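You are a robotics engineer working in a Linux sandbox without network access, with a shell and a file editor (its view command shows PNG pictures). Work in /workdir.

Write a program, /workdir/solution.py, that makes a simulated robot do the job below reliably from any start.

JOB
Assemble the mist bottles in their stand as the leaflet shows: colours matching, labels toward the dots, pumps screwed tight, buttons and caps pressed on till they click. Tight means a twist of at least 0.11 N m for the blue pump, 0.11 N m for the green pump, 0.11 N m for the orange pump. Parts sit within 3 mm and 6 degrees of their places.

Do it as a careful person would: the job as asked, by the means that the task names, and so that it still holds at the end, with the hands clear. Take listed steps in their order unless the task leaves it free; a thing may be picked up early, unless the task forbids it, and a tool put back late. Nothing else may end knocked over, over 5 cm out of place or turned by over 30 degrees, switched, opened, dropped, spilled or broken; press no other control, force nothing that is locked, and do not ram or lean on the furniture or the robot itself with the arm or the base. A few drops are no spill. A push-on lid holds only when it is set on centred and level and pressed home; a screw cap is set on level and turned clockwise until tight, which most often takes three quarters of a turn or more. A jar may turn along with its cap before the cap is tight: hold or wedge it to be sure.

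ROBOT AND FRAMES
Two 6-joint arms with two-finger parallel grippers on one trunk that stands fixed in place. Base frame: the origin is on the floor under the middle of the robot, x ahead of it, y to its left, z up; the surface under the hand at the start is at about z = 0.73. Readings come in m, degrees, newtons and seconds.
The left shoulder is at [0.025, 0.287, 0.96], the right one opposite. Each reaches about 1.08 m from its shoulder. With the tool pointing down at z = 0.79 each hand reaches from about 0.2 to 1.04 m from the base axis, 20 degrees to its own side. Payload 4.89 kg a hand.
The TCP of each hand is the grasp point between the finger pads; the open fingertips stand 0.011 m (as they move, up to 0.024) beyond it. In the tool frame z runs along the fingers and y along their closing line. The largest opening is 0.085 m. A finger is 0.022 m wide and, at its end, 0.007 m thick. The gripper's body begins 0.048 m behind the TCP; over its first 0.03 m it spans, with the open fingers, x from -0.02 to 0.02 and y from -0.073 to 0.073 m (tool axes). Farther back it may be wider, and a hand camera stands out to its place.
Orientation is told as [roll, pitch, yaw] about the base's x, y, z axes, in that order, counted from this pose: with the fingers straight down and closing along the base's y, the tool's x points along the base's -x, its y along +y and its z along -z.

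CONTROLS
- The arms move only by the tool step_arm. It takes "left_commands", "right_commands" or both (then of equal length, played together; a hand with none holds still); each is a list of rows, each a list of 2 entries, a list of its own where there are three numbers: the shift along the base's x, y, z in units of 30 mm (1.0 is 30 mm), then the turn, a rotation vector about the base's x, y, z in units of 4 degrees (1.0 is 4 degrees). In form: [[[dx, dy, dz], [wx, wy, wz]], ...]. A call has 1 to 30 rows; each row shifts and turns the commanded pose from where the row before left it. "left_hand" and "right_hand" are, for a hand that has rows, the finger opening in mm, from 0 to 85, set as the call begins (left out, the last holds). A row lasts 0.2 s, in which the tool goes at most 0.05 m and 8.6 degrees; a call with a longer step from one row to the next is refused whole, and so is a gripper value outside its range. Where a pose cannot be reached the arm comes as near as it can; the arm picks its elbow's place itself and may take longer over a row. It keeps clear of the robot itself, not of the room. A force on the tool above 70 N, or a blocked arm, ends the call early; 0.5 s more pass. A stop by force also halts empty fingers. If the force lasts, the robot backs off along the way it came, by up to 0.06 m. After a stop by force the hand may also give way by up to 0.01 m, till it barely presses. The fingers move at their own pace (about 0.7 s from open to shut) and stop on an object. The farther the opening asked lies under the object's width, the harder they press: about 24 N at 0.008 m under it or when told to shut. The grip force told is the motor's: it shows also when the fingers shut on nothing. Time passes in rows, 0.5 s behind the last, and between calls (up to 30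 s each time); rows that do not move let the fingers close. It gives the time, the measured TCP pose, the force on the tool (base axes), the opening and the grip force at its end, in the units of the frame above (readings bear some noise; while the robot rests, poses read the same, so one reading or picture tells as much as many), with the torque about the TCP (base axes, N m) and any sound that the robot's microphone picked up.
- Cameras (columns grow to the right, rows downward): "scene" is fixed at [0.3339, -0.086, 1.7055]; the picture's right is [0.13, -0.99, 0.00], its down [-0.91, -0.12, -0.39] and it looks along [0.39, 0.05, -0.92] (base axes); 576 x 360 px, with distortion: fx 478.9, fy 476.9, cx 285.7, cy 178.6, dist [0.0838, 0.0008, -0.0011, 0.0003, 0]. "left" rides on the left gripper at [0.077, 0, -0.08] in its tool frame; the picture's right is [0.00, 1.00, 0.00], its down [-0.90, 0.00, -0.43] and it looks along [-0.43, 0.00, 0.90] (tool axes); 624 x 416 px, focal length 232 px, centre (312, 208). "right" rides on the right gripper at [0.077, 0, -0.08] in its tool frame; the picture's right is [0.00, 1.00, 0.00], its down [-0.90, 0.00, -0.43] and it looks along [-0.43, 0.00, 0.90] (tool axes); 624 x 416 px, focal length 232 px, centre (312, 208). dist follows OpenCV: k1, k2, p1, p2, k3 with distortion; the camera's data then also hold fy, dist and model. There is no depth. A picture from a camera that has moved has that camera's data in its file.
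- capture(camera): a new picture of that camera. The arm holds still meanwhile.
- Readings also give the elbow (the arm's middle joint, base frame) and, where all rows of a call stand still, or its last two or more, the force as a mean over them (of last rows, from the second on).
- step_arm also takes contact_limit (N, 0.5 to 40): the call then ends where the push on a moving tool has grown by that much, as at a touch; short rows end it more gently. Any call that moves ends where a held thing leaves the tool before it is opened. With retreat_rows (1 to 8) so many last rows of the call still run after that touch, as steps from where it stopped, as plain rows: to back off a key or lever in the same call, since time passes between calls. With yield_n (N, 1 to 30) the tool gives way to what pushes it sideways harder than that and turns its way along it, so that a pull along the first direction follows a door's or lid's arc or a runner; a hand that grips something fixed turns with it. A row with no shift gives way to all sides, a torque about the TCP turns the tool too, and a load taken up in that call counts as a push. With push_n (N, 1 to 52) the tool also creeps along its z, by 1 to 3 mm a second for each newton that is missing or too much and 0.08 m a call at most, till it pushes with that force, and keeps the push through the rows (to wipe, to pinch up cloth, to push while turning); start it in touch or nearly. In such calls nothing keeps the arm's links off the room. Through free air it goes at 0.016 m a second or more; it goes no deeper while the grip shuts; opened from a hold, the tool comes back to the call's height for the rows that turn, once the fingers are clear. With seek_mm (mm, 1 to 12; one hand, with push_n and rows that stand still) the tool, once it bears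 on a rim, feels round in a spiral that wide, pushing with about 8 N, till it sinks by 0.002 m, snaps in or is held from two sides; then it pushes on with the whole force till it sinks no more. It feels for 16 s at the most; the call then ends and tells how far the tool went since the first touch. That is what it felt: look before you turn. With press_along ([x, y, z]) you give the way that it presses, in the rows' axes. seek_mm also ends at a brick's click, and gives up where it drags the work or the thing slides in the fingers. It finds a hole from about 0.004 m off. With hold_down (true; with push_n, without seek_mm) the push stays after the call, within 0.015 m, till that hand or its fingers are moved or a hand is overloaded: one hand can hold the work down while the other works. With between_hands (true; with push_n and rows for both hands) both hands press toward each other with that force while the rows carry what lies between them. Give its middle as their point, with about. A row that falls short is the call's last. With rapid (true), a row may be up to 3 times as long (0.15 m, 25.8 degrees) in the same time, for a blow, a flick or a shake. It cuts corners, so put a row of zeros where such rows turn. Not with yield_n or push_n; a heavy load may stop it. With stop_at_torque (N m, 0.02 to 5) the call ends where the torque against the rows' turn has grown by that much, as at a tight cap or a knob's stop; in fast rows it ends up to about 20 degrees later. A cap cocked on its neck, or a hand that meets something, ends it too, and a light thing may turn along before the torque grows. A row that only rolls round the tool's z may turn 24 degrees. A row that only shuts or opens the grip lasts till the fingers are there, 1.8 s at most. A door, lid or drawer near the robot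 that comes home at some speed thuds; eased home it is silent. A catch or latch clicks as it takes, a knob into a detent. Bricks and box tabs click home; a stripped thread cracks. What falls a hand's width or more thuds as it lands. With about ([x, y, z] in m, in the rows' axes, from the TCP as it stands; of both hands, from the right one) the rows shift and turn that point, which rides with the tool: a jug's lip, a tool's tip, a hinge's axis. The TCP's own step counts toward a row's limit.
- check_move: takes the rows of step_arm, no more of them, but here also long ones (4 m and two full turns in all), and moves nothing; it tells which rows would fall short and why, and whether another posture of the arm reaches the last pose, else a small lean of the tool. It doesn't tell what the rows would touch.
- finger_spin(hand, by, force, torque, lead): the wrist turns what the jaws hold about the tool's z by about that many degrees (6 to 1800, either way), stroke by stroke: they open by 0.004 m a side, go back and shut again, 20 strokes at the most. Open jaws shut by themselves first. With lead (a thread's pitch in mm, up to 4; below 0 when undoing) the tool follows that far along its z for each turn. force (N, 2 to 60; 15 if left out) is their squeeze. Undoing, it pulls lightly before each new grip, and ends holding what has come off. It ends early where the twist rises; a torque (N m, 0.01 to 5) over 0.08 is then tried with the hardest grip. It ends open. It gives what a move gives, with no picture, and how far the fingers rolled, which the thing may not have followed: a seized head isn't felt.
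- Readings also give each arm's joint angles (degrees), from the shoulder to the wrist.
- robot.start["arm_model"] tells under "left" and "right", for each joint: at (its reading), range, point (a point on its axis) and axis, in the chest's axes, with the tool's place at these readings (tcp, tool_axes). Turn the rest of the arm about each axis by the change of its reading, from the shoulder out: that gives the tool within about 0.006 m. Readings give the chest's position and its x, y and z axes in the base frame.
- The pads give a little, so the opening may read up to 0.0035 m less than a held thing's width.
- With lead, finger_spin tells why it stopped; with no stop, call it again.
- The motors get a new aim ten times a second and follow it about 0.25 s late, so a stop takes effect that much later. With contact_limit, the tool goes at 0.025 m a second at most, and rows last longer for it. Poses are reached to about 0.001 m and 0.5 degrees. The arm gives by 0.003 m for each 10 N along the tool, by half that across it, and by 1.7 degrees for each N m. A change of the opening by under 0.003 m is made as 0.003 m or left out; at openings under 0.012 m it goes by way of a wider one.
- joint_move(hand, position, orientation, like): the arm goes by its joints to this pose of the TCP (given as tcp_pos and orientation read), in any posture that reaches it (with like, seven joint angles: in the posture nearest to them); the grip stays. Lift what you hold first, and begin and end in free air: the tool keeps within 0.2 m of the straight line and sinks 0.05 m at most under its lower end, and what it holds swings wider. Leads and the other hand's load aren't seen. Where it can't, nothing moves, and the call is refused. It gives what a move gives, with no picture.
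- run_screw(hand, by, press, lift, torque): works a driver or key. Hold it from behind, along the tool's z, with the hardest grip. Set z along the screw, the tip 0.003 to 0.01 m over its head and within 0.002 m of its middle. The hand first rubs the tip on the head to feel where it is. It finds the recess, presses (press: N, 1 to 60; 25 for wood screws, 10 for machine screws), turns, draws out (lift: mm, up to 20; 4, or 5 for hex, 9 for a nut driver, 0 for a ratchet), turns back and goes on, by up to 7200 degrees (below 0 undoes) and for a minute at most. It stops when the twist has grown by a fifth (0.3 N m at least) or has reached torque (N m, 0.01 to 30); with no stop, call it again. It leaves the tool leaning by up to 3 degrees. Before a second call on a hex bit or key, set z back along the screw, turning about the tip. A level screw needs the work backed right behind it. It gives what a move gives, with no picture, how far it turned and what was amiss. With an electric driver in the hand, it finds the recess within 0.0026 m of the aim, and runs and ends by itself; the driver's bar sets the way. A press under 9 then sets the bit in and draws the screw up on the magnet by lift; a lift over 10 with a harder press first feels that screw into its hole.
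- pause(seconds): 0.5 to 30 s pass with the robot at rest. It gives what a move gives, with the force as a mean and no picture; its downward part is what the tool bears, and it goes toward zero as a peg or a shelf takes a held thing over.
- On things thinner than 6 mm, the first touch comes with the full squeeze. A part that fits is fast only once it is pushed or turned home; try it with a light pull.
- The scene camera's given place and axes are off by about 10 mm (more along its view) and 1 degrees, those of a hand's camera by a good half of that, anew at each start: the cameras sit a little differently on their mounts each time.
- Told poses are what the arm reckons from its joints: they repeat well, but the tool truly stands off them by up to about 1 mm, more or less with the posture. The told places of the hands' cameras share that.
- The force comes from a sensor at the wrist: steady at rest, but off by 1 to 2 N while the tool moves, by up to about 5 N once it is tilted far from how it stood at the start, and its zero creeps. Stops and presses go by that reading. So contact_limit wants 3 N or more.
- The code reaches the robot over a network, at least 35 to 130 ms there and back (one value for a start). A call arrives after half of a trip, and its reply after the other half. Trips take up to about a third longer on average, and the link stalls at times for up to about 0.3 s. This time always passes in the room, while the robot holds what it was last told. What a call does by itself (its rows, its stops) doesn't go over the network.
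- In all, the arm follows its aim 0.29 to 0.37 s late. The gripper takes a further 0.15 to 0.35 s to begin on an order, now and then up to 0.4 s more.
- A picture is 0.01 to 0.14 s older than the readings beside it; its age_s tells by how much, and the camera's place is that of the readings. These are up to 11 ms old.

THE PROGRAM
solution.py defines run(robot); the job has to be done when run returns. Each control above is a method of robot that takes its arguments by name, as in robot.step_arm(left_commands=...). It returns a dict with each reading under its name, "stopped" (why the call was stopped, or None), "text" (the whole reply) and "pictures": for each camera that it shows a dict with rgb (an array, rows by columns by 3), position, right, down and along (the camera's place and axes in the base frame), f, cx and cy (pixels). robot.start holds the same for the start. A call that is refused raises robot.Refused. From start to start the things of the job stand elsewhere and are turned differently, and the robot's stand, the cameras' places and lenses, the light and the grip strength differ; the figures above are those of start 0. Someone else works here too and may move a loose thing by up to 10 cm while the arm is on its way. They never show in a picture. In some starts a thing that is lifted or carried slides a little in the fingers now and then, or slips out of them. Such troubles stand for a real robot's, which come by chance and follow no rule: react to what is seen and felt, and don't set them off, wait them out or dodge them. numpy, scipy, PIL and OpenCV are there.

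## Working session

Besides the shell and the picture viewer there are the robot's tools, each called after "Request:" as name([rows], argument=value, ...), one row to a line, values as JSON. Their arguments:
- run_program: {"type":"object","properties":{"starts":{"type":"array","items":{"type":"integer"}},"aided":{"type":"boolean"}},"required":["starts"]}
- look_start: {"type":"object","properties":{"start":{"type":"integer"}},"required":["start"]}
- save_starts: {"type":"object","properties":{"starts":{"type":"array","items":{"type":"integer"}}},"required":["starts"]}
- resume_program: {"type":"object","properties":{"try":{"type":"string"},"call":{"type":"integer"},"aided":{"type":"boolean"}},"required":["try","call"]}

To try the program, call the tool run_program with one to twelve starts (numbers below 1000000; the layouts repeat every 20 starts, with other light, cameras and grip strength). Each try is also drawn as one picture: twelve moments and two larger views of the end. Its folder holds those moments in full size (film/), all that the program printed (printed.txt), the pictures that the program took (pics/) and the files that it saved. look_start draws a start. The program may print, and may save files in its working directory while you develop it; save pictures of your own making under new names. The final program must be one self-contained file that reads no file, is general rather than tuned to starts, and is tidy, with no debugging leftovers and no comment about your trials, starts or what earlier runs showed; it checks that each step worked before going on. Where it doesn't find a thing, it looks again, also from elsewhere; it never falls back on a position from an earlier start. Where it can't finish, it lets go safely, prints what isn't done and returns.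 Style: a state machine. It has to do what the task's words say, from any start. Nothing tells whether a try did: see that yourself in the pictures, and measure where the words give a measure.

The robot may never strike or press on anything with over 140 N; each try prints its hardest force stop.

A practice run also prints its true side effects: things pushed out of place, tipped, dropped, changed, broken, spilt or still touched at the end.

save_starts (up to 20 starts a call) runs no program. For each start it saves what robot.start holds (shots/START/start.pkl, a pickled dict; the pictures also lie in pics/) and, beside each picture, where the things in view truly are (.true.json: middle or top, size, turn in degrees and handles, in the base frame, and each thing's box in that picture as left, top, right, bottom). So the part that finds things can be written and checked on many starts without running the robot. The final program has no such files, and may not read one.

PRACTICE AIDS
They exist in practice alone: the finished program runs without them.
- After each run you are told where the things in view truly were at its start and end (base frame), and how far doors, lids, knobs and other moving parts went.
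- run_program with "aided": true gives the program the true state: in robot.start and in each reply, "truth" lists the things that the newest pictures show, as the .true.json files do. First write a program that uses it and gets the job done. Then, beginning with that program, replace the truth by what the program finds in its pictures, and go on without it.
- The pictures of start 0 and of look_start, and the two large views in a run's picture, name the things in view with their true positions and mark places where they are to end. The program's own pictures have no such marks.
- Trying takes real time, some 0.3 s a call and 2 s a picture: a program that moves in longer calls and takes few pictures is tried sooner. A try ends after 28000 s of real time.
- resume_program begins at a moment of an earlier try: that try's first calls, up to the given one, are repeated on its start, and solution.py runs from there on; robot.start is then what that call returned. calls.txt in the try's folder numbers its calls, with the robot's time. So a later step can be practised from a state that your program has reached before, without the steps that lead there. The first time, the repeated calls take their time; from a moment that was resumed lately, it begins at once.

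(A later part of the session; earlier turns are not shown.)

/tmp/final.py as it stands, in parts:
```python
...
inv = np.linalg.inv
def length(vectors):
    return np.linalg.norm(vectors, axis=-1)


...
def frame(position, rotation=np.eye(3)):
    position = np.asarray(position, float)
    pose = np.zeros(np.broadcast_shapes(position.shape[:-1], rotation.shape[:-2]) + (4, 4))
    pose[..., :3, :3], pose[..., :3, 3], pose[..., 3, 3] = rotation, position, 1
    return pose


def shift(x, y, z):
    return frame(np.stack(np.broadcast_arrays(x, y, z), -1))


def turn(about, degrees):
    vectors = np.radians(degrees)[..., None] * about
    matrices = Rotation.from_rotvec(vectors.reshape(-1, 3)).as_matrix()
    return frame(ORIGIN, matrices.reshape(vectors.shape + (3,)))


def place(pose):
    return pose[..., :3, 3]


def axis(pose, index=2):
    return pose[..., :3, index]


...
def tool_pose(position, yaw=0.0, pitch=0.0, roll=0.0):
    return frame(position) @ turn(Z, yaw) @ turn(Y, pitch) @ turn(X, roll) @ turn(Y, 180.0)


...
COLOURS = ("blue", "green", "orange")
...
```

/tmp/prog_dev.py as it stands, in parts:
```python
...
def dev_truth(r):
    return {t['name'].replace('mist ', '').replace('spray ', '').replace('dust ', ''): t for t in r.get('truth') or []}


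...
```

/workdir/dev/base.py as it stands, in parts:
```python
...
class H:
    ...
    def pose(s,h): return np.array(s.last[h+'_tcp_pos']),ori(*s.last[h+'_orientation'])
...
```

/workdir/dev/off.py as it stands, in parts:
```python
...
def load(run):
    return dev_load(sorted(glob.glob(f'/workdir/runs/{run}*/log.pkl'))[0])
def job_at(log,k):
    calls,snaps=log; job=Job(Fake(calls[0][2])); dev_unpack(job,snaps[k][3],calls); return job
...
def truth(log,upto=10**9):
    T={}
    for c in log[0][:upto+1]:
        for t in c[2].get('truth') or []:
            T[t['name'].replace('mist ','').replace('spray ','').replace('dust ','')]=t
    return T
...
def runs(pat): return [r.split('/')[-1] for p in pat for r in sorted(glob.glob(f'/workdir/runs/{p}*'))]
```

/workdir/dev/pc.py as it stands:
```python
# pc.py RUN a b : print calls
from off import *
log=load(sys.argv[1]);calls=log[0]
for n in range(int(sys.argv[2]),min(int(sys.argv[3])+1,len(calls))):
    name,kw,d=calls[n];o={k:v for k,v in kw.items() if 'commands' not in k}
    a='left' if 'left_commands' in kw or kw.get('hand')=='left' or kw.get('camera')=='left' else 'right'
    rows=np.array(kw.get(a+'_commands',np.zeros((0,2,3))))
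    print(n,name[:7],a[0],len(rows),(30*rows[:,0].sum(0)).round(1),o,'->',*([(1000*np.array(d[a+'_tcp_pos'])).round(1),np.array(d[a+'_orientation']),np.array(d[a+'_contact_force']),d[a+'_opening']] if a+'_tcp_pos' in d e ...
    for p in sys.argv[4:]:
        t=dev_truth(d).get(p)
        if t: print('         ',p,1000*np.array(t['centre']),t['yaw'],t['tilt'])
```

Request:
run_program(starts=[10,34,35,36,37,38,39,40,41,43,45,46], aided=true)

```text
start 10: the program ran to its end; ended at 1374 s after 580 calls; force stops 0; side effects: none; picture: runs/020_start10/film.png
truly, at the start (base frame, m): blue mist bottle middle [0.526, 0.094, 0.795], turned 46.0 degrees; green mist bottle middle [0.796, 0.126, 0.795], turned 176.0 degrees; orange mist bottle middle [0.767, 0.242, 0.795], turned -19.0 degrees; blue pump middle [0.75, -0.28, 0.807], turned -90.0 degrees; blue spray button middle [0.546, -0.058, 0.749], turned 41.0 degrees; blue dust cap middle [0.54, -0.179, 0.753], turned -79.0 degrees; green pump middle [0.75, -0.17, 0.807], turned -90.0 degrees; green spray button middle [0.55, 0.007, 0.749], turned 39.0 degrees; green dust cap middle [0.603, -0.251, 0.753], turned -120.0 degrees; orange pump middle [0.75, -0.225, 0.807], turned -90.0 degrees; orange spray button middle [0.69, -0.26, 0.749], turned 138.0 degrees; orange dust cap middle [0.486, -0.229, 0.741], turned 177.0 degrees; bottle stand middle [0.619, 0.0, 0.76], turned -90.0 degrees; mist bottle board middle [0.665, 0.0, 0.78], turned -90.0 degrees; mist bottle leaflet middle [0.933, 0.0, 0.863], turned -90.0 degrees
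truly, at the end (base frame, m): blue mist bottle middle [0.626, 0.062, 0.803], turned -90.0 degrees; green mist bottle middle [0.626, 0.0, 0.803], turned -91.0 degrees; orange mist bottle middle [0.626, -0.061, 0.803], turned -90.0 degrees; blue pump middle [0.626, 0.062, 0.82], turned -80.0 degrees; blue spray button middle [0.626, 0.062, 0.877], turned 28.0 degrees; blue dust cap middle [0.626, 0.062, 0.875], turned 86.0 degrees; green pump middle [0.626, 0.0, 0.82], turned -112.0 degrees; green spray button middle [0.626, 0.0, 0.877], turned 28.0 degrees; green dust cap middle [0.626, 0.0, 0.875], turned 175.0 degrees; orange pump middle [0.626, -0.061, 0.82], turned -116.0 degrees; orange spray button middle [0.626, -0.061, 0.877], turned 152.0 degrees; orange dust cap middle [0.626, -0.061, 0.875], turned -164.0 degrees
The blue cap has moved.
The blue cap is not where it was seen.
All three bottles are assembled.
t=1374 real=1404 cpu=219 calls=580

start 34: the program ran to its end; ended at 969 s after 413 calls; force stops 0; side effects: none; picture: runs/020_start34/film.png
truly, at the start (base frame, m): blue mist bottle middle [0.568, 0.294, 0.795], turned -18.0 degrees; green mist bottle middle [0.668, 0.159, 0.795], turned 21.0 degrees; orange mist bottle middle [0.568, 0.139, 0.795], turned 53.0 degrees; blue pump middle [0.7, -0.28, 0.807], turned -90.0 degrees; blue spray button middle [0.491, 0.1, 0.749], turned -109.0 degrees; blue dust cap middle [0.5, -0.098, 0.753], turned -142.0 degrees; green pump middle [0.7, -0.17, 0.807], turned -90.0 degrees; green spray button middle [0.569, -0.127, 0.749], turned -144.0 degrees; green dust cap middle [0.659, -0.254, 0.753], turned -11.0 degrees; orange pump middle [0.7, -0.225, 0.807], turned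 -90.0 degrees; orange spray button middle [0.473, -0.171, 0.749], turned 87.0 degrees; orange dust cap middle [0.597, -0.372, 0.741], turned -75.0 degrees; mist bottle leaflet middle [0.883, 0.0, 0.863], turned -90.0 degrees; bottle stand middle [0.569, 0.0, 0.76], turned -90.0 degrees; mist bottle board middle [0.615, 0.0, 0.78], turned -90.0 degrees
truly, at the end (base frame, m): blue mist bottle middle [0.575, 0.062, 0.803], turned -91.0 degrees; green mist bottle middle [0.576, 0.0, 0.803], turned -90.0 degrees; orange mist bottle middle [0.575, -0.062, 0.803], turned -91.0 degrees; blue pump middle [0.575, 0.062, 0.82], turned -81.0 degrees; blue spray button middle [0.575, 0.062, 0.877], turned -95.0 degrees; blue dust cap middle [0.575, 0.062, 0.875], turned 147.0 degrees; green pump middle [0.576, 0.0, 0.82], turned -119.0 degrees; green spray button middle [0.576, 0.0, 0.877], turned 138.0 degrees; green dust cap middle [0.576, 0.0, 0.875], turned -55.0 degrees; orange pump middle [0.575, -0.062, 0.82], turned -125.0 degrees; orange spray button middle [0.575, -0.062, 0.877], turned 95.0 degrees; orange dust cap middle [0.575, -0.062, 0.875], turned 118.0 degrees
All three bottles are assembled.
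t=969 real=1058 cpu=82 calls=413

start 35: the program ran to its end; ended at 957 s after 392 calls; force stops 0; side effects: none; picture: runs/020_start35/film.png
truly, at the start (base frame, m): blue mist bottle middle [0.648, 0.216, 0.795], turned -84.0 degrees; green mist bottle middle [0.837, 0.115, 0.795], turned 55.0 degrees; orange mist bottle middle [0.728, 0.203, 0.795], turned 111.0 degrees; blue pump middle [0.8, -0.33, 0.807], turned -90.0 degrees; blue spray button middle [0.567, -0.098, 0.749], turned 161.0 degrees; blue dust cap middle [0.629, -0.176, 0.753], turned 177.0 degrees; green pump middle [0.8, -0.22, 0.807], turned -90.0 degrees; green spray button middle [0.667, -0.21, 0.749], turned 85.0 degrees; green dust cap middle [0.41, -0.058, 0.741], turned 169.0 degrees; orange pump middle [0.8, -0.275, 0.807], turned -90.0 degrees; orange spray button middle [0.658, -0.242, 0.749], turned 100.0 degrees; orange dust cap middle [0.657, -0.28, 0.753], turned -122.0 degrees; bottle stand middle [0.669, -0.05, 0.76], turned -90.0 degrees; mist bottle board middle [0.715, -0.05, 0.78], turned -90.0 degrees
truly, at the end (base frame, m): blue mist bottle middle [0.676, 0.011, 0.803], turned -90.0 degrees; green mist bottle middle [0.676, -0.051, 0.803], turned -91.0 degrees; orange mist bottle middle [0.676, -0.113, 0.803], turned -90.0 degrees; blue pump middle [0.676, 0.011, 0.82], turned -65.0 degrees; blue spray button middle [0.676, 0.011, 0.877], turned 158.0 degrees; blue dust cap middle [0.676, 0.011, 0.875], turned -174.0 degrees; green pump middle [0.676, -0.051, 0.82], turned -123.0 degrees; green dust cap middle [0.676, -0.051, 0.875], turned 178.0 degrees; orange pump middle [0.676, -0.113, 0.82], turned -110.0 degrees; orange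 spray button middle [0.676, -0.113, 0.877], turned 39.0 degrees; orange dust cap middle [0.676, -0.113, 0.875], turned 179.0 degrees
The green bottle has slid in the fingers.
All three bottles are assembled.
t=957 real=1028 cpu=83 calls=392

start 36: the program ran to its end; ended at 1096 s after 472 calls; force stops 0; side effects: none; picture: runs/020_start36/film.png
truly, at the start (base frame, m): blue mist bottle middle [0.605, 0.215, 0.795], turned -126.0 degrees; green mist bottle middle [0.706, -0.038, 0.795], turned 72.0 degrees; orange mist bottle middle [0.767, 0.263, 0.795], turned 158.0 degrees; blue pump middle [0.75, -0.33, 0.807], turned -90.0 degrees; blue spray button middle [0.813, -0.408, 0.739], turned 72.0 degrees; blue dust cap middle [0.547, -0.252, 0.753], turned -176.0 degrees; green pump middle [0.75, -0.22, 0.807], turned -90.0 degrees; green spray button middle [0.506, -0.135, 0.749], turned -58.0 degrees; green dust cap middle [0.527, -0.19, 0.753], turned 177.0 degrees; orange pump middle [0.75, -0.275, 0.807], turned -90.0 degrees; orange spray button middle [0.508, -0.221, 0.749], turned -175.0 degrees; orange dust cap middle [0.79, -0.315, 0.753], turned -44.0 degrees; bottle stand middle [0.619, -0.05, 0.76], turned -90.0 degrees; mist bottle board middle [0.665, -0.05, 0.78], turned -90.0 degrees
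truly, at the end (base frame, m): blue mist bottle middle [0.626, 0.011, 0.803], turned -91.0 degrees; green mist bottle middle [0.626, -0.05, 0.803], turned -91.0 degrees; orange mist bottle middle [0.626, -0.113, 0.803], turned -89.0 degrees; blue pump middle [0.626, 0.011, 0.82], turned -70.0 degrees; blue dust cap middle [0.626, 0.011, 0.875], turned 153.0 degrees; green pump middle [0.626, -0.05, 0.82], turned -128.0 degrees; green spray button middle [0.626, -0.05, 0.877], turned -57.0 degrees; green dust cap middle [0.626, -0.05, 0.875], turned -152.0 degrees; orange pump middle [0.626, -0.113, 0.82], turned -118.0 degrees; orange spray button middle [0.626, -0.113, 0.877], turned 116.0 degrees; orange dust cap middle [0.626, -0.113, 0.875], turned -66.0 degrees
All three bottles are assembled.
t=1096 real=1143 cpu=95 calls=472

start 37: the program ran to its end; ended at 1017 s after 412 calls; force stops 0; side effects: none; picture: runs/020_start37/film.png
truly, at the start (base frame, m): blue mist bottle middle [0.709, 0.273, 0.795], turned 67.0 degrees; green mist bottle middle [0.681, 0.179, 0.795], turned 147.0 degrees; orange mist bottle middle [0.456, 0.234, 0.795], turned -35.0 degrees; blue pump middle [0.7, -0.28, 0.807], turned -90.0 degrees; blue spray button middle [0.518, -0.245, 0.749], turned 91.0 degrees; blue dust cap middle [0.461, 0.144, 0.753], turned 137.0 degrees; green pump middle [0.7, -0.17, 0.807], turned -90.0 degrees; green spray button middle [0.52, -0.339, 0.737], turned 33.0 degrees; green dust cap middle [0.5, -0.171, 0.753], turned 157.0 degrees; orange pump middle [0.7, -0.225, 0.807], turned -90.0 degrees; orange spray button middle [0.764, -0.229, 0.749], turned -72.0 degrees; orange dust cap middle [0.472, -0.29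, 0.753], turned 140.0 degrees; bottle stand middle [0.569, 0.0, 0.76], turned -90.0 degrees; mist bottle board middle [0.615, 0.0, 0.78], turned -90.0 degrees; mist bottle leaflet middle [0.883, 0.0, 0.863], turned -90.0 degrees
truly, at the end (base frame, m): blue mist bottle middle [0.576, 0.062, 0.803], turned -90.0 degrees; green mist bottle middle [0.575, 0.0, 0.803], turned -89.0 degrees; orange mist bottle middle [0.576, -0.062, 0.803], turned -89.0 degrees; blue pump middle [0.576, 0.062, 0.82], turned -73.0 degrees; blue spray button middle [0.576, 0.062, 0.877], turned 93.0 degrees; blue dust cap middle [0.576, 0.062, 0.875], turned 0.0 degrees; green pump middle [0.575, 0.0, 0.82], turned -126.0 degrees; green spray button middle [0.575, 0.0, 0.877], turned 141.0 degrees; green dust cap middle [0.575, 0.0, 0.875], turned 144.0 degrees; orange pump middle [0.576, -0.062, 0.82], turned -122.0 degrees; orange spray button middle [0.576, -0.062, 0.877], turned -57.0 degrees; orange dust cap middle [0.576, -0.062, 0.875], turned 149.0 degrees
truly, parts that move: light switch rocker turns from -7 (shut) to 7 (open) degrees: 7 at the start, 7 to 7 on the way, 7 at the end
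All three bottles are assembled.
t=1017 real=1064 cpu=82 calls=412

start 38: the program ran to its end; ended at 1018 s after 437 calls; force stops 0; side effects: none; picture: runs/020_start38/film.png
truly, at the start (base frame, m): blue mist bottle middle [0.574, 0.278, 0.795], turned 9.0 degrees; green mist bottle middle [0.683, 0.014, 0.795], turned -2.0 degrees; orange mist bottle middle [0.478, 0.261, 0.795], turned 9.0 degrees; blue pump middle [0.7, -0.28, 0.807], turned -90.0 degrees; blue spray button middle [0.477, -0.074, 0.749], turned -122.0 degrees; blue dust cap middle [0.756, -0.225, 0.753], turned 140.0 degrees; green pump middle [0.7, -0.17, 0.807], turned -90.0 degrees; green spray button middle [0.544, -0.2, 0.749], turned -125.0 degrees; green dust cap middle [0.66, -0.313, 0.753], turned 149.0 degrees; orange pump middle [0.7, -0.225, 0.807], turned -90.0 degrees; orange spray button middle [0.49, -0.35, 0.737], turned -177.0 degrees; orange dust cap middle [0.555, -0.317, 0.753], turned 174.0 degrees; bottle stand middle [0.569, 0.0, 0.76], turned -90.0 degrees; mist bottle board middle [0.615, 0.0, 0.78], turned -90.0 degrees; mist bottle leaflet middle [0.883, 0.0, 0.863], turned -90.0 degrees
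truly, at the end (base frame, m): blue mist bottle middle [0.576, 0.062, 0.803], turned -90.0 degrees; green mist bottle middle [0.576, 0.001, 0.803], turned -89.0 degrees; orange mist bottle middle [0.576, -0.061, 0.803], turned -90.0 degrees; blue pump middle [0.576, 0.062, 0.82], turned -64.0 degrees; blue spray button middle [0.576, 0.062, 0.877], turned -128.0 degrees; blue dust cap middle [0.576, 0.062, 0.875], turned 179.0 degrees; green pump middle [0.576, 0.001, 0.82], turned -133.0 degrees; green spray button middle [0.576, 0.001, 0.877], turned -119.0 degrees; green dust cap middle [0.576, 0.001, 0.875], turned -155.0 degrees; orange pump middle [0.576, -0.061, 0.82], turned -126.0 degrees; orange spray button middle [0.576, -0.061, 0.877], turned -126.0 degrees; orange dust cap middle [0.576, -0.061, 0.875], turned 178.0 degrees
The orange bottle has slid in the fingers.
All three bottles are assembled.
t=1018 real=1081 cpu=86 calls=437

start 39: the program ran to its end; ended at 1280 s after 569 calls; force stops 0; side effects: none; picture: runs/020_start39/film.png
truly, at the start (base frame, m): blue mist bottle middle [0.618, 0.508, 0.747], turned 59.0 degrees; green mist bottle middle [0.777, 0.122, 0.795], turned 151.0 degrees; orange mist bottle middle [0.569, 0.237, 0.795], turned 167.0 degrees; blue pump middle [0.75, -0.18, 0.807], turned -90.0 degrees; blue spray button middle [0.509, -0.094, 0.749], turned -122.0 degrees; blue dust cap middle [0.512, 0.123, 0.753], turned 158.0 degrees; green pump middle [0.75, -0.07, 0.807], turned -90.0 degrees; green spray button middle [0.518, 0.016, 0.749], turned -123.0 degrees; green dust cap middle [0.602, -0.025, 0.753], turned -48.0 degrees; orange pump middle [0.75, -0.125, 0.807], turned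 -90.0 degrees; orange spray button middle [0.629, -0.248, 0.737], turned -2.0 degrees; orange dust cap middle [0.811, -0.173, 0.753], turned -180.0 degrees; bottle stand middle [0.619, 0.1, 0.76], turned -90.0 degrees; mist bottle board middle [0.665, 0.1, 0.78], turned -90.0 degrees
truly, at the end (base frame, m): blue mist bottle middle [0.626, 0.163, 0.803], turned -88.0 degrees; green mist bottle middle [0.626, 0.101, 0.803], turned -91.0 degrees; orange mist bottle middle [0.626, 0.039, 0.803], turned -89.0 degrees; blue pump middle [0.626, 0.163, 0.82], turned -91.0 degrees; blue dust cap middle [0.626, 0.163, 0.875], turned 150.0 degrees; green pump middle [0.626, 0.101, 0.82], turned -124.0 degrees; green spray button middle [0.626, 0.101, 0.877], turned -105.0 degrees; green dust cap middle [0.626, 0.101, 0.875], turned -144.0 degrees; orange pump middle [0.626, 0.039, 0.82], turned -117.0 degrees; orange spray button middle [0.626, 0.039, 0.877], turned 132.0 degrees; orange dust cap middle [0.626, 0.039, 0.875], turned -163.0 degrees
All three bottles are assembled.
t=1280 real=1288 cpu=112 calls=569

start 40: the program ran to its end; ended at 1025 s after 407 calls; force stops 0; side effects: none; picture: runs/020_start40/film.png
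truly, at the start (base frame, m): blue mist bottle middle [0.744, 0.267, 0.795], turned 159.0 degrees; green mist bottle middle [0.85, 0.142, 0.795], turned -95.0 degrees; orange mist bottle middle [0.826, 0.228, 0.795], turned -68.0 degrees; blue pump middle [0.8, -0.28, 0.807], turned -90.0 degrees; blue spray button middle [0.595, -0.036, 0.749], turned 77.0 degrees; blue dust cap middle [0.56, -0.362, 0.741], turned -92.0 degrees; green pump middle [0.8, -0.17, 0.807], turned -90.0 degrees; green spray button middle [0.873, -0.325, 0.749], turned -97.0 degrees; green dust cap middle [0.585, -0.255, 0.753], turned 88.0 degrees; orange pump middle [0.8, -0.225, 0.807], turned -90.0 degrees; orange spray button middle [0.635, -0.288, 0.749], turned -135.0 degrees; orange dust cap middle [0.728, -0.289, 0.753], turned 173.0 degrees; bottle stand middle [0.669, 0.0, 0.76], turned -90.0 degrees; mist bottle board middle [0.715, 0.0, 0.78], turned -90.0 degrees
truly, at the end (base frame, m): blue mist bottle middle [0.676, 0.062, 0.803], turned -89.0 degrees; green mist bottle middle [0.676, 0.0, 0.803], turned -88.0 degrees; orange mist bottle middle [0.676, -0.062, 0.803], turned -88.0 degrees; blue pump middle [0.676, 0.062, 0.82], turned -82.0 degrees; blue spray button middle [0.676, 0.062, 0.877], turned 81.0 degrees; blue dust cap middle [0.676, 0.062, 0.875], turned -140.0 degrees; green pump middle [0.676, 0.0, 0.82], turned -113.0 degrees; green dust cap middle [0.676, 0.0, 0.875], turned -30.0 degrees; orange pump middle [0.676, -0.062, 0.82], turned -122.0 degrees; orange spray button middle [0.676, -0.062, 0.877], turned -114.0 degrees; orange dust cap middle [0.676, -0.062, 0.875], turned -154.0 degrees
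All three bottles are assembled.
t=1025 real=1074 cpu=78 calls=407

start 41: the program ran to its end; ended at 1042 s after 433 calls; force stops 0; side effects: none; picture: runs/020_start41/film.png
truly, at the start (base frame, m): blue mist bottle middle [0.711, 0.275, 0.795], turned 116.0 degrees; green mist bottle middle [0.716, -0.094, 0.795], turned -163.0 degrees; orange mist bottle middle [0.468, 0.026, 0.795], turned -73.0 degrees; blue pump middle [0.7, -0.28, 0.807], turned -90.0 degrees; blue spray button middle [0.672, -0.315, 0.749], turned -32.0 degrees; blue dust cap middle [0.554, -0.142, 0.753], turned -97.0 degrees; green pump middle [0.7, -0.17, 0.807], turned -90.0 degrees; green spray button middle [0.528, -0.196, 0.749], turned 111.0 degrees; green dust cap middle [0.657, -0.264, 0.753], turned 143.0 degrees; orange pump middle [0.7, -0.225, 0.807], turned -90.0 degrees; orange spray button middle [0.505, 0.114, 0.749], turned -39.0 degrees; orange dust cap middle [0.404, -0.075, 0.741], turned 1.0 degrees; bottle stand middle [0.569, 0.0, 0.76], turned -90.0 degrees; mist bottle leaflet middle [0.883, 0.0, 0.863], turned -90.0 degrees; mist bottle board middle [0.615, 0.0, 0.78], turned -90.0 degrees
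truly, at the end (base frame, m): blue mist bottle middle [0.575, 0.062, 0.803], turned -91.0 degrees; green mist bottle middle [0.576, 0.001, 0.803], turned -91.0 degrees; orange mist bottle middle [0.576, -0.061, 0.803], turned -91.0 degrees; blue pump middle [0.575, 0.062, 0.82], turned -92.0 degrees; blue spray button middle [0.575, 0.062, 0.877], turned -60.0 degrees; blue dust cap middle [0.575, 0.062, 0.875], turned 170.0 degrees; green pump middle [0.576, 0.001, 0.82], turned -125.0 degrees; green spray button middle [0.576, 0.001, 0.877], turned 111.0 degrees; green dust cap middle [0.576, 0.001, 0.875], turned 147.0 degrees; orange pump middle [0.576, -0.061, 0.82], turned -121.0 degrees; orange spray button middle [0.576, -0.061, 0.877], turned 17.0 degrees; orange dust cap middle [0.576, -0.061, 0.875], turned -158.0 degrees
The green bottle has slid in the fingers.
All three bottles are assembled.
t=1042 real=1092 cpu=90 calls=433

start 43: the program ran to its end; ended at 1126 s after 461 calls; force stops 0; side effects: none; picture: runs/020_start43/film.png
truly, at the start (base frame, m): blue mist bottle middle [0.664, 0.358, 0.795], turned -133.0 degrees; green mist bottle middle [0.737, 0.123, 0.795], turned 38.0 degrees; orange mist bottle middle [0.738, 0.314, 0.795], turned 137.0 degrees; blue pump middle [0.75, -0.23, 0.807], turned -90.0 degrees; blue dust cap middle [0.599, -0.255, 0.753], turned 161.0 degrees; green pump middle [0.75, -0.12, 0.807], turned -90.0 degrees; green spray button middle [0.492, -0.085, 0.737], turned -43.0 degrees; green dust cap middle [0.487, -0.138, 0.744], turned -168.0 degrees; orange pump middle [0.75, -0.175, 0.807], turned -90.0 degrees; orange spray button middle [0.536, 0.212, 0.749], turned -70.0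 degrees; orange dust cap middle [0.513, -0.175, 0.753], turned 120.0 degrees; bottle stand middle [0.619, 0.05, 0.76], turned -90.0 degrees; mist bottle board middle [0.665, 0.05, 0.78], turned -90.0 degrees
truly, at the end (base frame, m): blue mist bottle middle [0.625, 0.113, 0.803], turned -92.0 degrees; green mist bottle middle [0.625, 0.051, 0.803], turned -91.0 degrees; orange mist bottle middle [0.625, -0.012, 0.803], turned -90.0 degrees; blue pump middle [0.625, 0.113, 0.82], turned -78.0 degrees; blue dust cap middle [0.625, 0.113, 0.875], turned 170.0 degrees; green pump middle [0.625, 0.051, 0.82], turned -122.0 degrees; green spray button middle [0.625, 0.051, 0.877], turned -21.0 degrees; green dust cap middle [0.625, 0.051, 0.875], turned 179.0 degrees; orange pump middle [0.625, -0.012, 0.82], turned -114.0 degrees; orange spray button middle [0.625, -0.012, 0.877], turned -84.0 degrees; orange dust cap middle [0.625, -0.012, 0.875], turned 81.0 degrees
truly, parts that move: light switch rocker turns from -7 (shut) to 7 (open) degrees: 7 at the start, 7 to 7 on the way, 7 at the end
[378] SET_DOWN: the right arm was stopped: stopped in row 1 (right hand): the held thing left the tool; the commanded pose is now the measured one
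The orange cap has slipped out of the fingers.
All three bottles are assembled.
t=1126 real=1159 cpu=110 calls=461

start 45: the program ran to its end; ended at 1077 s after 436 calls; force stops 0; side effects: none; picture: runs/020_start45/film.png
truly, at the start (base frame, m): blue mist bottle middle [0.534, 0.267, 0.795], turned 116.0 degrees; green mist bottle middle [0.796, 0.026, 0.795], turned 127.0 degrees; orange mist bottle middle [0.574, 0.447, 0.747], turned 91.0 degrees; blue pump middle [0.75, -0.23, 0.807], turned -90.0 degrees; blue spray button middle [0.539, 0.133, 0.749], turned 28.0 degrees; blue dust cap middle [0.576, -0.232, 0.753], turned 154.0 degrees; green pump middle [0.75, -0.12, 0.807], turned -90.0 degrees; green spray button middle [0.52, -0.199, 0.749], turned -34.0 degrees; green dust cap middle [0.509, -0.272, 0.753], turned 152.0 degrees; orange pump middle [0.75, -0.175, 0.807], turned -90.0 degrees; orange spray button middle [0.547, 0.034, 0.749], turned -81.0 degrees; orange dust cap middle [0.629, -0.235, 0.753], turned 164.0 degrees; bottle stand middle [0.619, 0.05, 0.76], turned -90.0 degrees; mist bottle board middle [0.665, 0.05, 0.78], turned -90.0 degrees; mist bottle leaflet middle [0.933, 0.05, 0.863], turned -90.0 degrees
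truly, at the end (base frame, m): blue mist bottle middle [0.626, 0.112, 0.803], turned -91.0 degrees; green mist bottle middle [0.626, 0.05, 0.803], turned -89.0 degrees; orange mist bottle middle [0.626, -0.012, 0.803], turned -91.0 degrees; blue pump middle [0.626, 0.112, 0.82], turned -75.0 degrees; blue spray button middle [0.626, 0.112, 0.877], turned 19.0 degrees; blue dust cap middle [0.626, 0.112, 0.875], turned 131.0 degrees; green pump middle [0.626, 0.05, 0.82], turned -116.0 degrees; green spray button middle [0.626, 0.05, 0.877], turned -23.0 degrees; orange pump middle [0.626, -0.012, 0.82], turned -127.0 degrees; orange spray button middle [0.626, -0.012, 0.877], turned -90.0 degrees; orange dust cap middle [0.626, -0.012, 0.875], turned -147.0 degrees
The green cap is not where it was seen.
All three bottles are assembled.
t=1077 real=1145 cpu=92 calls=436

start 46: the program ran to its end; ended at 1109 s after 451 calls; force stops 0; side effects: none; picture: runs/020_start46/film.png
truly, at the start (base frame, m): blue mist bottle middle [0.732, 0.247, 0.795], turned 178.0 degrees; green mist bottle middle [0.794, 0.15, 0.795], turned 84.0 degrees; orange mist bottle middle [0.524, -0.021, 0.795], turned -136.0 degrees; blue pump middle [0.75, -0.33, 0.807], turned -90.0 degrees; blue spray button middle [0.513, -0.342, 0.749], turned 77.0 degrees; blue dust cap middle [0.51, -0.13, 0.753], turned -113.0 degrees; green pump middle [0.75, -0.22, 0.807], turned -90.0 degrees; green spray button middle [0.583, -0.186, 0.749], turned 57.0 degrees; green dust cap middle [0.791, -0.408, 0.744], turned -84.0 degrees; orange pump middle [0.75, -0.275, 0.807], turned -90.0 degrees; orange spray button middle [0.593, -0.247, 0.749], turned -130.0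 degrees; orange dust cap middle [0.671, -0.308, 0.753], turned 128.0 degrees; bottle stand middle [0.619, -0.05, 0.76], turned -90.0 degrees; mist bottle board middle [0.665, -0.05, 0.78], turned -90.0 degrees; mist bottle leaflet middle [0.933, -0.05, 0.863], turned -90.0 degrees
truly, at the end (base frame, m): blue mist bottle middle [0.626, 0.011, 0.803], turned -89.0 degrees; green mist bottle middle [0.626, -0.051, 0.803], turned -88.0 degrees; orange mist bottle middle [0.626, -0.113, 0.803], turned -89.0 degrees; blue pump middle [0.626, 0.011, 0.82], turned -70.0 degrees; blue dust cap middle [0.626, 0.011, 0.875], turned -167.0 degrees; green pump middle [0.626, -0.051, 0.82], turned -108.0 degrees; green spray button middle [0.626, -0.051, 0.877], turned 149.0 degrees; green dust cap middle [0.626, -0.051, 0.875], turned -179.0 degrees; orange pump middle [0.626, -0.113, 0.82], turned -116.0 degrees; orange spray button middle [0.626, -0.113, 0.877], turned -129.0 degrees; orange dust cap middle [0.626, -0.113, 0.875], turned 178.0 degrees
[51] SURVEY: the left arm did not arrive
The blue bottle has slid in the fingers.
The green cap has slid in the fingers.
All three bottles are assembled.
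t=1109 real=1172 cpu=94 calls=451
```

```bash
cd /workdir/dev; cat > chk.py <<'EOF'
# chk.py RUNS: last true place of each part against its seat
from off import *
for run in runs(sys.argv[1:]):
    log=load(run);T={};when={}
    for n,c in enumerate(log[0]):
        for k,t in dev_truth(c[2]).items(): T[k]=t;when[k]=n
    if 'bottle stand' not in T: print(run,'no truth'); continue
    st=T['bottle stand'];S=frame(1000*np.array(st['centre']))@turn(Z,st['yaw']+90.);bad=[]
    for c,y in zip(COLOURS,(62,0,-62)):
        for k,z in (('bottle',803),('pump',820),('button',877),('cap',875)):
            t=T.get(c+' '+k)
            if t is None: bad.append(c+' '+k+' unseen'); continue
            e=1000*np.array(t['centre'])-(*place(S@shift(6,y,0))[:2],z)
            if length(e[:2])>2 or abs(e[2])>1 or t['tilt']>2 or k=='bottle' and abs(t['yaw']-st['yaw'])>4: bad.append('%s %s %s @%d'%(c,k,e.round(0),when[c+' '+k]))
    print(run,len(log[0]),bad or 'ok')
EOF
python chk.py 020; ls ../runs/020_start45; grep -n "green cap" ../runs/020_start45/notes.txt | cut -c1-120; awk -F'[][]' '$2>=44 && $2<=56' ../runs/020_start46/notes.txt | cut -c1-150; python pc.py 020_start46 47 54 | cut -c1-200
```

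```text
020_start10 581 ok
020_start34 414 ok
020_start35 393 ok
020_start36 473 ok
020_start37 413 ok
020_start38 438 ok
020_start39 570 ok
020_start40 408 ok
020_start41 434 ok
020_start43 462 ok
020_start45 437 ok
020_start46 452 ok
calls.txt
film
film.png
log.pkl
notes.txt
pics
printed.txt
solution.py
201:[314] t=848 real=944 cpu=70 LOOK green cap right
202:[316] t=852 real=947 cpu=70 CHOOSE green cap right
203:[316] t=852 real=947 cpu=70 SURVEY green cap right
204:[318] t=855 real=950 cpu=71 CHOOSE green cap right
241:[376] t=961 real=1047 cpu=81 LOOK green cap right
243:[378] t=964 real=1052 cpu=82 LOOK green cap right
245:[380] t=972 real=1060 cpu=84 PLAN green cap right
246:[380] t=972 real=1060 cpu=84 PICK green cap right
248:[387] t=985 real=1071 cpu=84 SET_DOWN green cap right
252:[395] t=998 real=1086 cpu=85 LOOK green cap right
254:[397] t=1001 real=1089 cpu=86 LOOK green cap right
256:[399] t=1006 real=1092 cpu=87 PLAN green cap right
257:[399] t=1006 real=1093 cpu=88 PICK green cap right
259:[406] t=1020 real=1101 cpu=88 SET_DOWN green cap right
263:[414] t=1033 real=1113 cpu=88 LOOK green cap right
265:[416] t=1037 real=1116 cpu=89 LOOK green cap right
267:[418] t=1042 real=1119 cpu=90 PLAN green cap right
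268:[418] t=1042 real=1121 cpu=92 PICK green cap right
270:[425] t=1055 real=1129 cpu=92 FIT green cap right
276:[433] t=1071 real=1141 cpu=92 CHOOSE green cap right
277:[433] t=1071 real=1141 cpu=92 INSPECT green cap right
280:    [435] inspect green cap [0.39 0.82 0.34] 0.74
282:[435] t=1074 real=1143 cpu=92 CHOOSE green cap right
283:[435] t=1074 real=1143 cpu=92 FINISH green cap right
    [51] SETBACK the left arm did not arrive
[51] t=134 real=186 cpu=28 RECOVER  left
[52] t=135 real=186 cpu=28 CHOOSE  left
[52] t=135 real=186 cpu=28 LOOK orange bottle left
    [54] look [527.   -21.05 786.26] 0.0 0.76 1.0
[54] t=139 real=190 cpu=29 LOOK orange bottle left
    [56] look [524.73 -20.95 787.13] 0.0 0.66 1.51
[56] t=145 real=196 cpu=30 PLAN orange bottle left
[56] t=145 real=196 cpu=31 PICK orange bottle left
47 step_ar l 9 [-347.8  -58.6  149. ] {} -> [ 399.5  449.9 1029.8] [ 0.2 -0.4  0.1] [ 0.2 -0.2 -0.3] 0.0853  
48 step_ar r 10 [ 307.4  148.1 -108.7] {} -> [ 706.2 -302.6  920.3] [ 0.3 15.1 29.9] [ 1.4  0.  -0.6] 0.0853  
49 capture r 0 [0. 0. 0.] {'camera': 'right'} ->  
50 step_ar r 8 [-306.8 -147.6  108.8] {} -> [ 399.8 -449.1 1029.1] [-0.2 -0.2  0.3] [ 0.4 -0.5 -0.7] 0.0853  
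51 step_ar l 18 [-217.6 -378.4 -215.1] {} -> [182.7  72.2 834.7] [ 28.1  -5.  -59.9] [ 0.   1.  -0.5] 0.0853  
52 step_ar l 1 [0. 0. 0.] {} -> [182.6  72.3 834.8] [ 28.1  -5.1 -59.9] [ 0.2  1.1 -0.7] 0.0853  
53 step_ar l 13 [ 298.6 -130.3   83.9] {'left_hand': 40.0} -> [480.6 -57.9 918.4] [-28.4 -45.3   0.5] [ 0.3  4.5 -1. ] 0.04  
54 capture l 0 [0. 0. 0.] {'camera': 'left'} ->  
```

View /workdir/runs/020_start45/film.png

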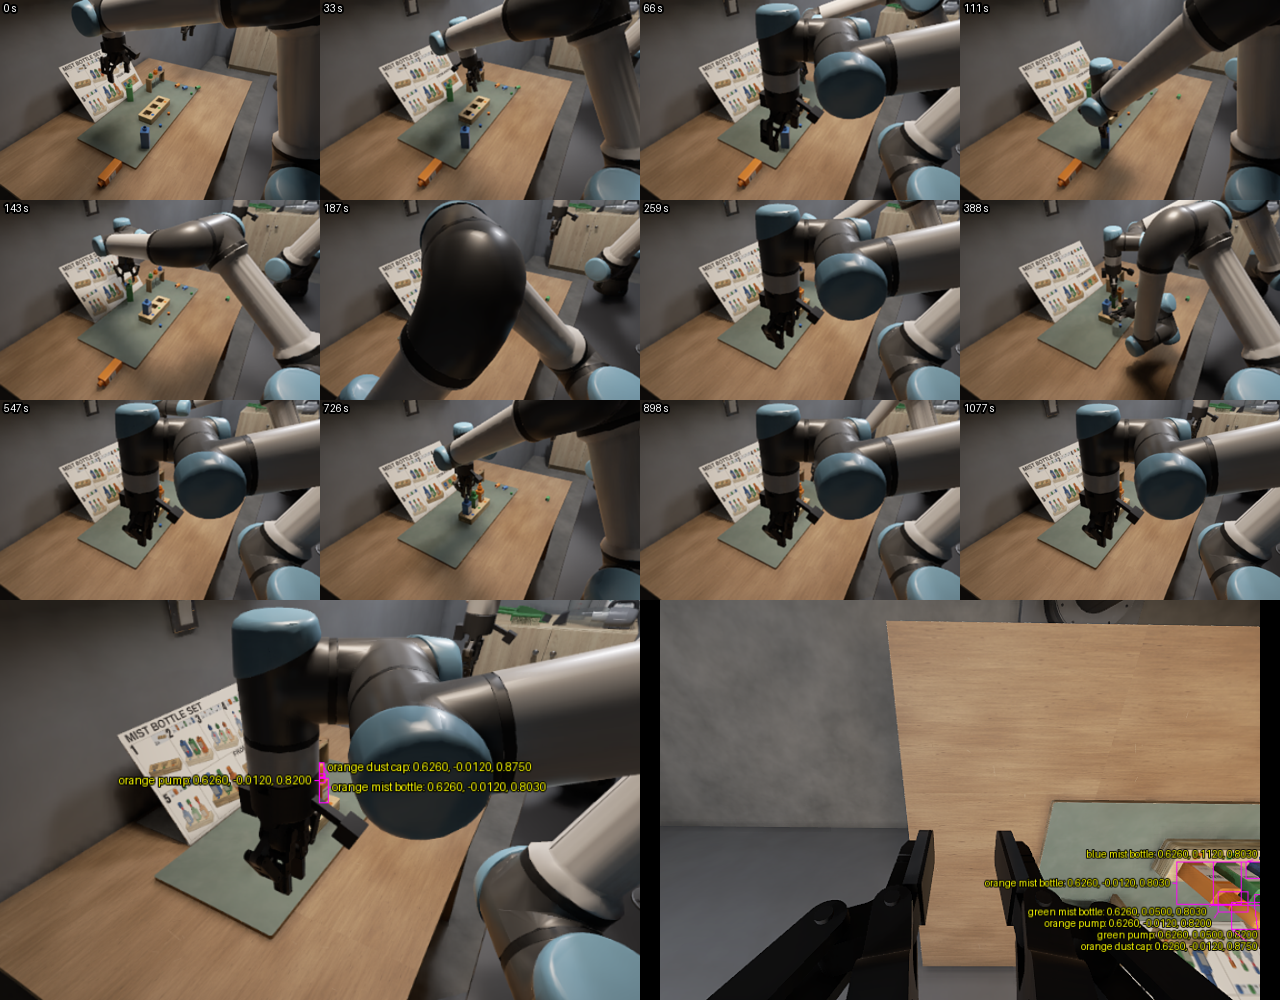

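```bash
cd /workdir/dev; cat > t63.py <<'EOF'
from off import *
R=[]
for run in runs(sys.argv[1:]):
    calls=load(run)[0]
    for n,(name,kw,d) in enumerate(calls):
        if name!='step_arm': continue
        a='left' if 'left_commands' in kw else 'right'
        r,p,y=d[a+'_orientation'];T=tool_pose(1000*np.array(d[a+'_tcp_pos']),y,p,r);c=place(T)-242*axis(T)
        R.append((length(c[:2]),c.round(),place(T).round(),run,n))
R.sort(key=lambda r:r[0])
for r in R[:16]: print(*r)
print(np.percentile([r[0] for r in R],[.1,.5,1,5]))
EOF
python t63.py 017 018 019 020; grep -h "on bottle" ../runs/020*/notes.txt | awk '{print $NF}' | sort -n | head -5;  grep -h "on bottle" ../runs/020*/notes.txt | sed 's/.*\[.*\[//; s/\].*//' | awk '{print $3}' | sort -n | tr '\n' ' '; echo; grep -h screwed ../runs/020*/notes.txt | awk '{print $3}' | sort -n | tr '\n' ' '; echo; grep -c "PLAN" ../runs/020*/notes.txt; grep -h "sought" ../runs/020*/notes.txt | wc -l
```

```text
80.87768563601767 [  74.   32. 1047.] [183.  72. 835.] 020_start46 52
80.97840012633343 [  75.   31. 1047.] [183.  72. 835.] 020_start46 51
164.86575391698892 [ 165.   -3. 1017.] [ 234. -108.  810.] 020_start43 50
242.98081964752464 [ 243.    3. 1136.] [339. -58. 922.] 019_start33 27
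246.21831174688802 [ 246.    6. 1134.] [342. -56. 921.] 018_start13 27
251.28044799796527 [ 245.   55. 1135.] [340.  -7. 921.] 019_start42 27
252.9261778167832 [ 246.   57. 1135.] [341.  -6. 921.] 018_start32 27
255.3332240088235 [ 233. -104. 1140.] [328. -42. 926.] 019_start37 14
256.785850342372 [ 257.    6. 1125.] [352. -56. 911.] 017_start13 27
259.7244552544987 [260.  -2. 898.] [ 439. -111.  778.] 020_start43 298
259.88960151666544 [260.   1. 896.] [ 438. -109.  776.] 020_start43 292
259.8899006340049 [260.   1. 896.] [ 438. -109.  776.] 020_start43 291
261.4885008380559 [ 256.   55. 1125.] [351.  -7. 911.] 017_start22 27
264.2024193990174 [ 241. -108. 1134.] [337. -46. 920.] 020_start41 14
264.7635842941562 [ 250.   88. 1048.] [363. 144. 842.] 019_start33 81
264.9459053021579 [ 243.  106. 1134.] [339.  43. 921.] 019_start37 27
[260.82 288.6  291.34 346.14]
None
None
None
None
None
-0.78 -0.76 -0.61 -0.54 -0.53 -0.4 -0.4 -0.32 -0.32 -0.32 -0.28 -0.26 -0.25 -0.22 -0.2 -0.17 -0.11 -0.1 -0.07 -0.06 -0.05 -0.04 -0.04 -0.01 0. 0. 0. 0. 0. 0. 0. 0. 0.01 0.2 0.25 0.43 
706.0 710.0 711.0 712.0 714.0 716.0 716.0 716.0 716.0 717.0 717.0 717.0 718.0 718.0 718.0 719.0 720.0 721.0 721.0 721.0 721.0 722.0 723.0 723.0 723.0 723.0 724.0 725.0 726.0 731.0 732.0 733.0 735.0 736.0 745.0 758.0 
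../runs/020_start10/notes.txt:26
../runs/020_start34/notes.txt:17
../runs/020_start35/notes.txt:16
../runs/020_start36/notes.txt:20
../runs/020_start37/notes.txt:17
../runs/020_start38/notes.txt:18
../runs/020_start39/notes.txt:25
../runs/020_start40/notes.txt:17
../runs/020_start41/notes.txt:18
../runs/020_start43/notes.txt:18
../runs/020_start45/notes.txt:18
../runs/020_start46/notes.txt:17
0
```

```bash
cd /workdir/runs; grep -v "^    " 020_start10/notes.txt | awk '{print $1,$2,$4,$5,$6,$7,$8}' | awk -F'[][]' '$2>=200' | grep -v "CHOOSE" | tr '\n' ';' | cut -c1-5200
```

```text
[205] t=625 cpu=48 FIT green button left;[214] t=640 cpu=48 LOOK blue button left;[216] t=643 cpu=49 LOOK blue button left;[219] t=652 cpu=50 PLAN blue button left;[219] t=652 cpu=50 PICK blue button left;[227] t=667 cpu=50 FIT blue button left;[234] t=678 cpu=50 LOOK orange button left;[237] t=684 cpu=51 LOOK orange button right;[240] t=693 cpu=52 PLAN orange button right;[240] t=693 cpu=52 PICK orange button right;[248] t=708 cpu=52 FIT orange button right;[257] t=723 cpu=53 INSPECT orange button right;[259] t=725 cpu=53 LOOK blue cap right;[261] t=729 cpu=54 LOOK blue cap right;[263] t=734 cpu=55 PLAN blue cap right;[263] t=734 cpu=55 PICK blue cap right;[266] t=741 cpu=55 LOOK blue cap right;[268] t=745 cpu=56 LOOK orange cap right;[270] t=747 cpu=57 LOOK orange cap right;[272] t=753 cpu=58 PLAN orange cap right;[272] t=753 cpu=58 PICK orange cap right;[279] t=765 cpu=58 SET_DOWN orange cap right;[287] t=777 cpu=59 LOOK orange cap right;[289] t=780 cpu=60 LOOK orange cap right;[291] t=786 cpu=61 PLAN orange cap right;[291] t=786 cpu=62 PICK orange cap right;[298] t=798 cpu=62 SET_DOWN orange cap right;[306] t=811 cpu=63 LOOK orange cap right;[308] t=816 cpu=63 LOOK orange cap right;[310]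 t=822 cpu=65 PLAN orange cap right;[310] t=822 cpu=66 PICK orange cap right;[317] t=833 cpu=66 FIT orange cap right;[325] t=848 cpu=66 LOOK green cap right;[327] t=851 cpu=67 LOOK green cap right;[329] t=856 cpu=69 LOOK green cap right;[331] t=862 cpu=70 LOOK green cap right;[333] t=866 cpu=72 PLAN green cap right;[333] t=866 cpu=73 PICK green cap right;[340] t=878 cpu=73 SET_DOWN green cap right;[348] t=891 cpu=74 LOOK green cap right;[350] t=894 cpu=75 LOOK green cap right;[352] t=901 cpu=76 PLAN green cap right;[352] t=901 cpu=76 PICK green cap right;[359] t=914 cpu=76 FIT green cap right;[367] t=928 cpu=76 LOOK blue cap right;[369] t=932 cpu=77 LOOK blue cap right;[371] t=936 cpu=79 PLAN blue cap right;[371] t=936 cpu=80 PICK blue cap right;[378] t=951 cpu=80 SET_DOWN blue cap right;[386] t=963 cpu=81 LOOK blue cap right;[388] t=965 cpu=81 LOOK blue cap right;[390] t=970 cpu=83 PLAN blue cap right;[390] t=970 cpu=98 PICK blue cap right;[397] t=997 cpu=98 SET_DOWN blue cap right;[405] t=1006 cpu=99 LOOK blue cap right;[407] t=1009 cpu=99 LOOK blue cap right;[409] t=1014 cpu=101 PLAN blue cap right;[409] t=1014 cpu=117 PICK blue cap right;[416] t=1042 cpu=117 SET_DOWN blue cap right;[424] t=1051 cpu=118 LOOK blue cap right;[426] t=1053 cpu=118 LOOK blue cap right;[428] t=1058 cpu=120 PLAN blue cap right;[428] t=1058 cpu=134 PICK blue cap right;[435] t=1084 cpu=134 SET_DOWN blue cap right;[443] t=1093 cpu=135 LOOK blue cap right;[445] t=1096 cpu=136 LOOK blue cap right;[447] t=1100 cpu=137 PLAN blue cap right;[447] t=1100 cpu=154 PICK blue cap right;[454] t=1129 cpu=154 SET_DOWN blue cap right;[462] t=1138 cpu=155 LOOK blue cap right;[464] t=1141 cpu=156 LOOK blue cap right;[466] t=1146 cpu=157 PLAN blue cap right;[466] t=1146 cpu=172 PICK blue cap right;[473] t=1172 cpu=172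 SET_DOWN blue cap right;[481] t=1181 cpu=172 LOOK blue cap right;[483] t=1184 cpu=173 LOOK blue cap right;[485] t=1188 cpu=174 PLAN blue cap right;[485] t=1188 cpu=188 PICK blue cap right;[492] t=1212 cpu=188 SET_DOWN blue cap right;[500] t=1222 cpu=189 LOOK blue cap right;[502] t=1225 cpu=189 LOOK blue cap right;[504] t=1230 cpu=190 PLAN blue cap right;[504] t=1230 cpu=205 PICK blue cap right;[511] t=1255 cpu=205 SET_DOWN blue cap right;[519] t=1264 cpu=205 LOOK blue cap right;[521] t=1267 cpu=206 LOOK blue cap right;[523] t=1271 cpu=207 PLAN blue cap right;[523] t=1271 cpu=212 PICK blue cap right;[530] t=1288 cpu=212 SET_DOWN blue cap right;[538] t=1300 cpu=212 LOOK blue cap right;[540] t=1302 cpu=213 LOOK blue cap right;[542] t=1308 cpu=214 PLAN blue cap right;[542] t=1308 cpu=215 PICK blue cap right;[549] t=1320 cpu=215 SET_DOWN blue cap right;[557] t=1332 cpu=215 LOOK blue cap right;[559] t=1336 cpu=216 LOOK blue cap right;[561] t=1340 cpu=217 PLAN blue cap right;[561] t=1340 cpu=218 PICK blue cap right;[568] t=1352 cpu=218 FIT blue cap right;[577] t=1368 cpu=218 INSPECT blue cap right;[579] t=1371 cpu=219 FINISH blue cap right;
```

```bash
cd /workdir/dev; cat > t64.py <<'EOF'
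from off import *
log=load(sys.argv[1]);calls,snaps=log
for k,s in enumerate(snaps):
    if s[1]=='PICK' and s[2]>=int(sys.argv[2]):
        job=job_at(log,k);p=job.part;pl=job.plan_made;tool=p.pose@inv(pl.hold)
        t=truth(log,s[2]).get(p.name)
        print(s[2],p.name,job.arm.name,'at',place(p.pose).round(),'axis',axis(p.pose).round(2),'fingers',axis(tool).round(2),'w',pl.width,'hold z',axis(pl.hold).round(2),pl.direct,'att',p.attempts,'| true',t and (t['centre'],t['yaw'],t['tilt']))
EOF
python t64.py 020_start10 360; awk -F'[][]' '$2>=378 && $2<=430' ../runs/020_start10/notes.txt | grep "^    " | cut -c1-100 | head -20
```

```text
371 blue cap right at [ 540. -243.  753.] axis [ 0.14 -0.99 -0.  ] fingers [-0.12  0.86 -0.5 ] w 22 hold z [-0.5  -0.   -0.87] False att 3 | true ([0.54, -0.243, 0.753], 8.0, 90)
390 blue cap right at [ 545. -239.  756.] axis [ 0. -0. -1.] fingers [ 0. -0. -1.] w 22 hold z [-0. -0.  1.] False att 4 | true ([0.544, -0.24, 0.756], 167.0, 180)
409 blue cap right at [ 545. -239.  756.] axis [ 0. -0. -1.] fingers [ 0. -0. -1.] w 22 hold z [-0. -0.  1.] False att 5 | true ([0.545, -0.239, 0.756], 161.0, 180)
428 blue cap right at [ 545. -239.  757.] axis [ 0. -0. -1.] fingers [ 0. -0. -1.] w 22 hold z [-0. -0.  1.] False att 6 | true ([0.545, -0.24, 0.756], 154.0, 180)
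447 blue cap right at [ 546. -239.  756.] axis [ 0. -0. -1.] fingers [ 0. -0. -1.] w 22 hold z [-0. -0.  1.] False att 7 | true ([0.546, -0.24, 0.756], 150.0, 180)
466 blue cap right at [ 546. -239.  757.] axis [ 0. -0. -1.] fingers [ 0. -0. -1.] w 22 hold z [-0. -0.  1.] False att 8 | true ([0.545, -0.239, 0.756], 147.0, 180)
485 blue cap right at [ 546. -240.  757.] axis [ 0.  0. -1.] fingers [-0. -0. -1.] w 22 hold z [-0. -0.  1.] False att 9 | true ([0.546, -0.24, 0.756], 140.0, 180)
504 blue cap right at [ 546. -239.  757.] axis [ 0.  0. -1.] fingers [-0.  0. -1.] w 22 hold z [-0.  0.  1.] False att 10 | true ([0.546, -0.24, 0.756], 132.0, 180)
523 blue cap right at [ 546. -239.  757.] axis [ 0.  0. -1.] fingers [-0.72 -0.34 -0.61] w 22 hold z [-0.79 -0.    0.61] False att 11 | true ([0.546, -0.24, 0.756], 125.0, 180)
542 blue cap right at [ 545. -199.  753.] axis [1. 0. 0.] fingers [-0.61 -0.   -0.79] w 22 hold z [-0.79 -0.   -0.61] False att 12 | true ([0.545, -0.199, 0.753], 90.0, 90)
561 blue cap right at [ 586. -200.  756.] axis [0. 0. 1.] fingers [ 0.  0. -1.] w 22 hold z [ 0.  0. -1.] True att 13 | true ([0.585, -0.2, 0.756], 78.0, 0)
    [379] load 0.34 0.34 -0.79
    [381] load 0.31 0.31 2.0
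    [384] set down 4.72
    [388] look [ 546.19 -239.27  755.75] 180.0 0.71 1.0
    [390] look [ 545.12 -239.25  755.79] 180.0 0.68 2.0
    [392] before [-0.72 -0.53  0.  ] 0.0 0.67
    [398] load 0.52 0.52 0.51
    [400] load 0.41 0.41 0.59
    [403] set down 2.44
    [407] look [ 546.38 -238.47  755.87] 180.0 0.74 1.0
    [409] look [ 545.09 -238.56  756.21] 180.0 0.66 2.0
    [411] before [-0.29 -0.62  0.  ] 0.0 0.61
    [417] load 0.47 0.47 0.55
    [419] load 0.35 0.35 0.57
    [422] set down 3.17
    [426] look [ 546.13 -238.96  756.9 ] 180.0 0.71 1.0
    [428] look [ 545.09 -239.31  756.96] 180.0 0.68 2.0
    [430] before [-0.75 -0.51  0.  ] 0.0 0.58
```

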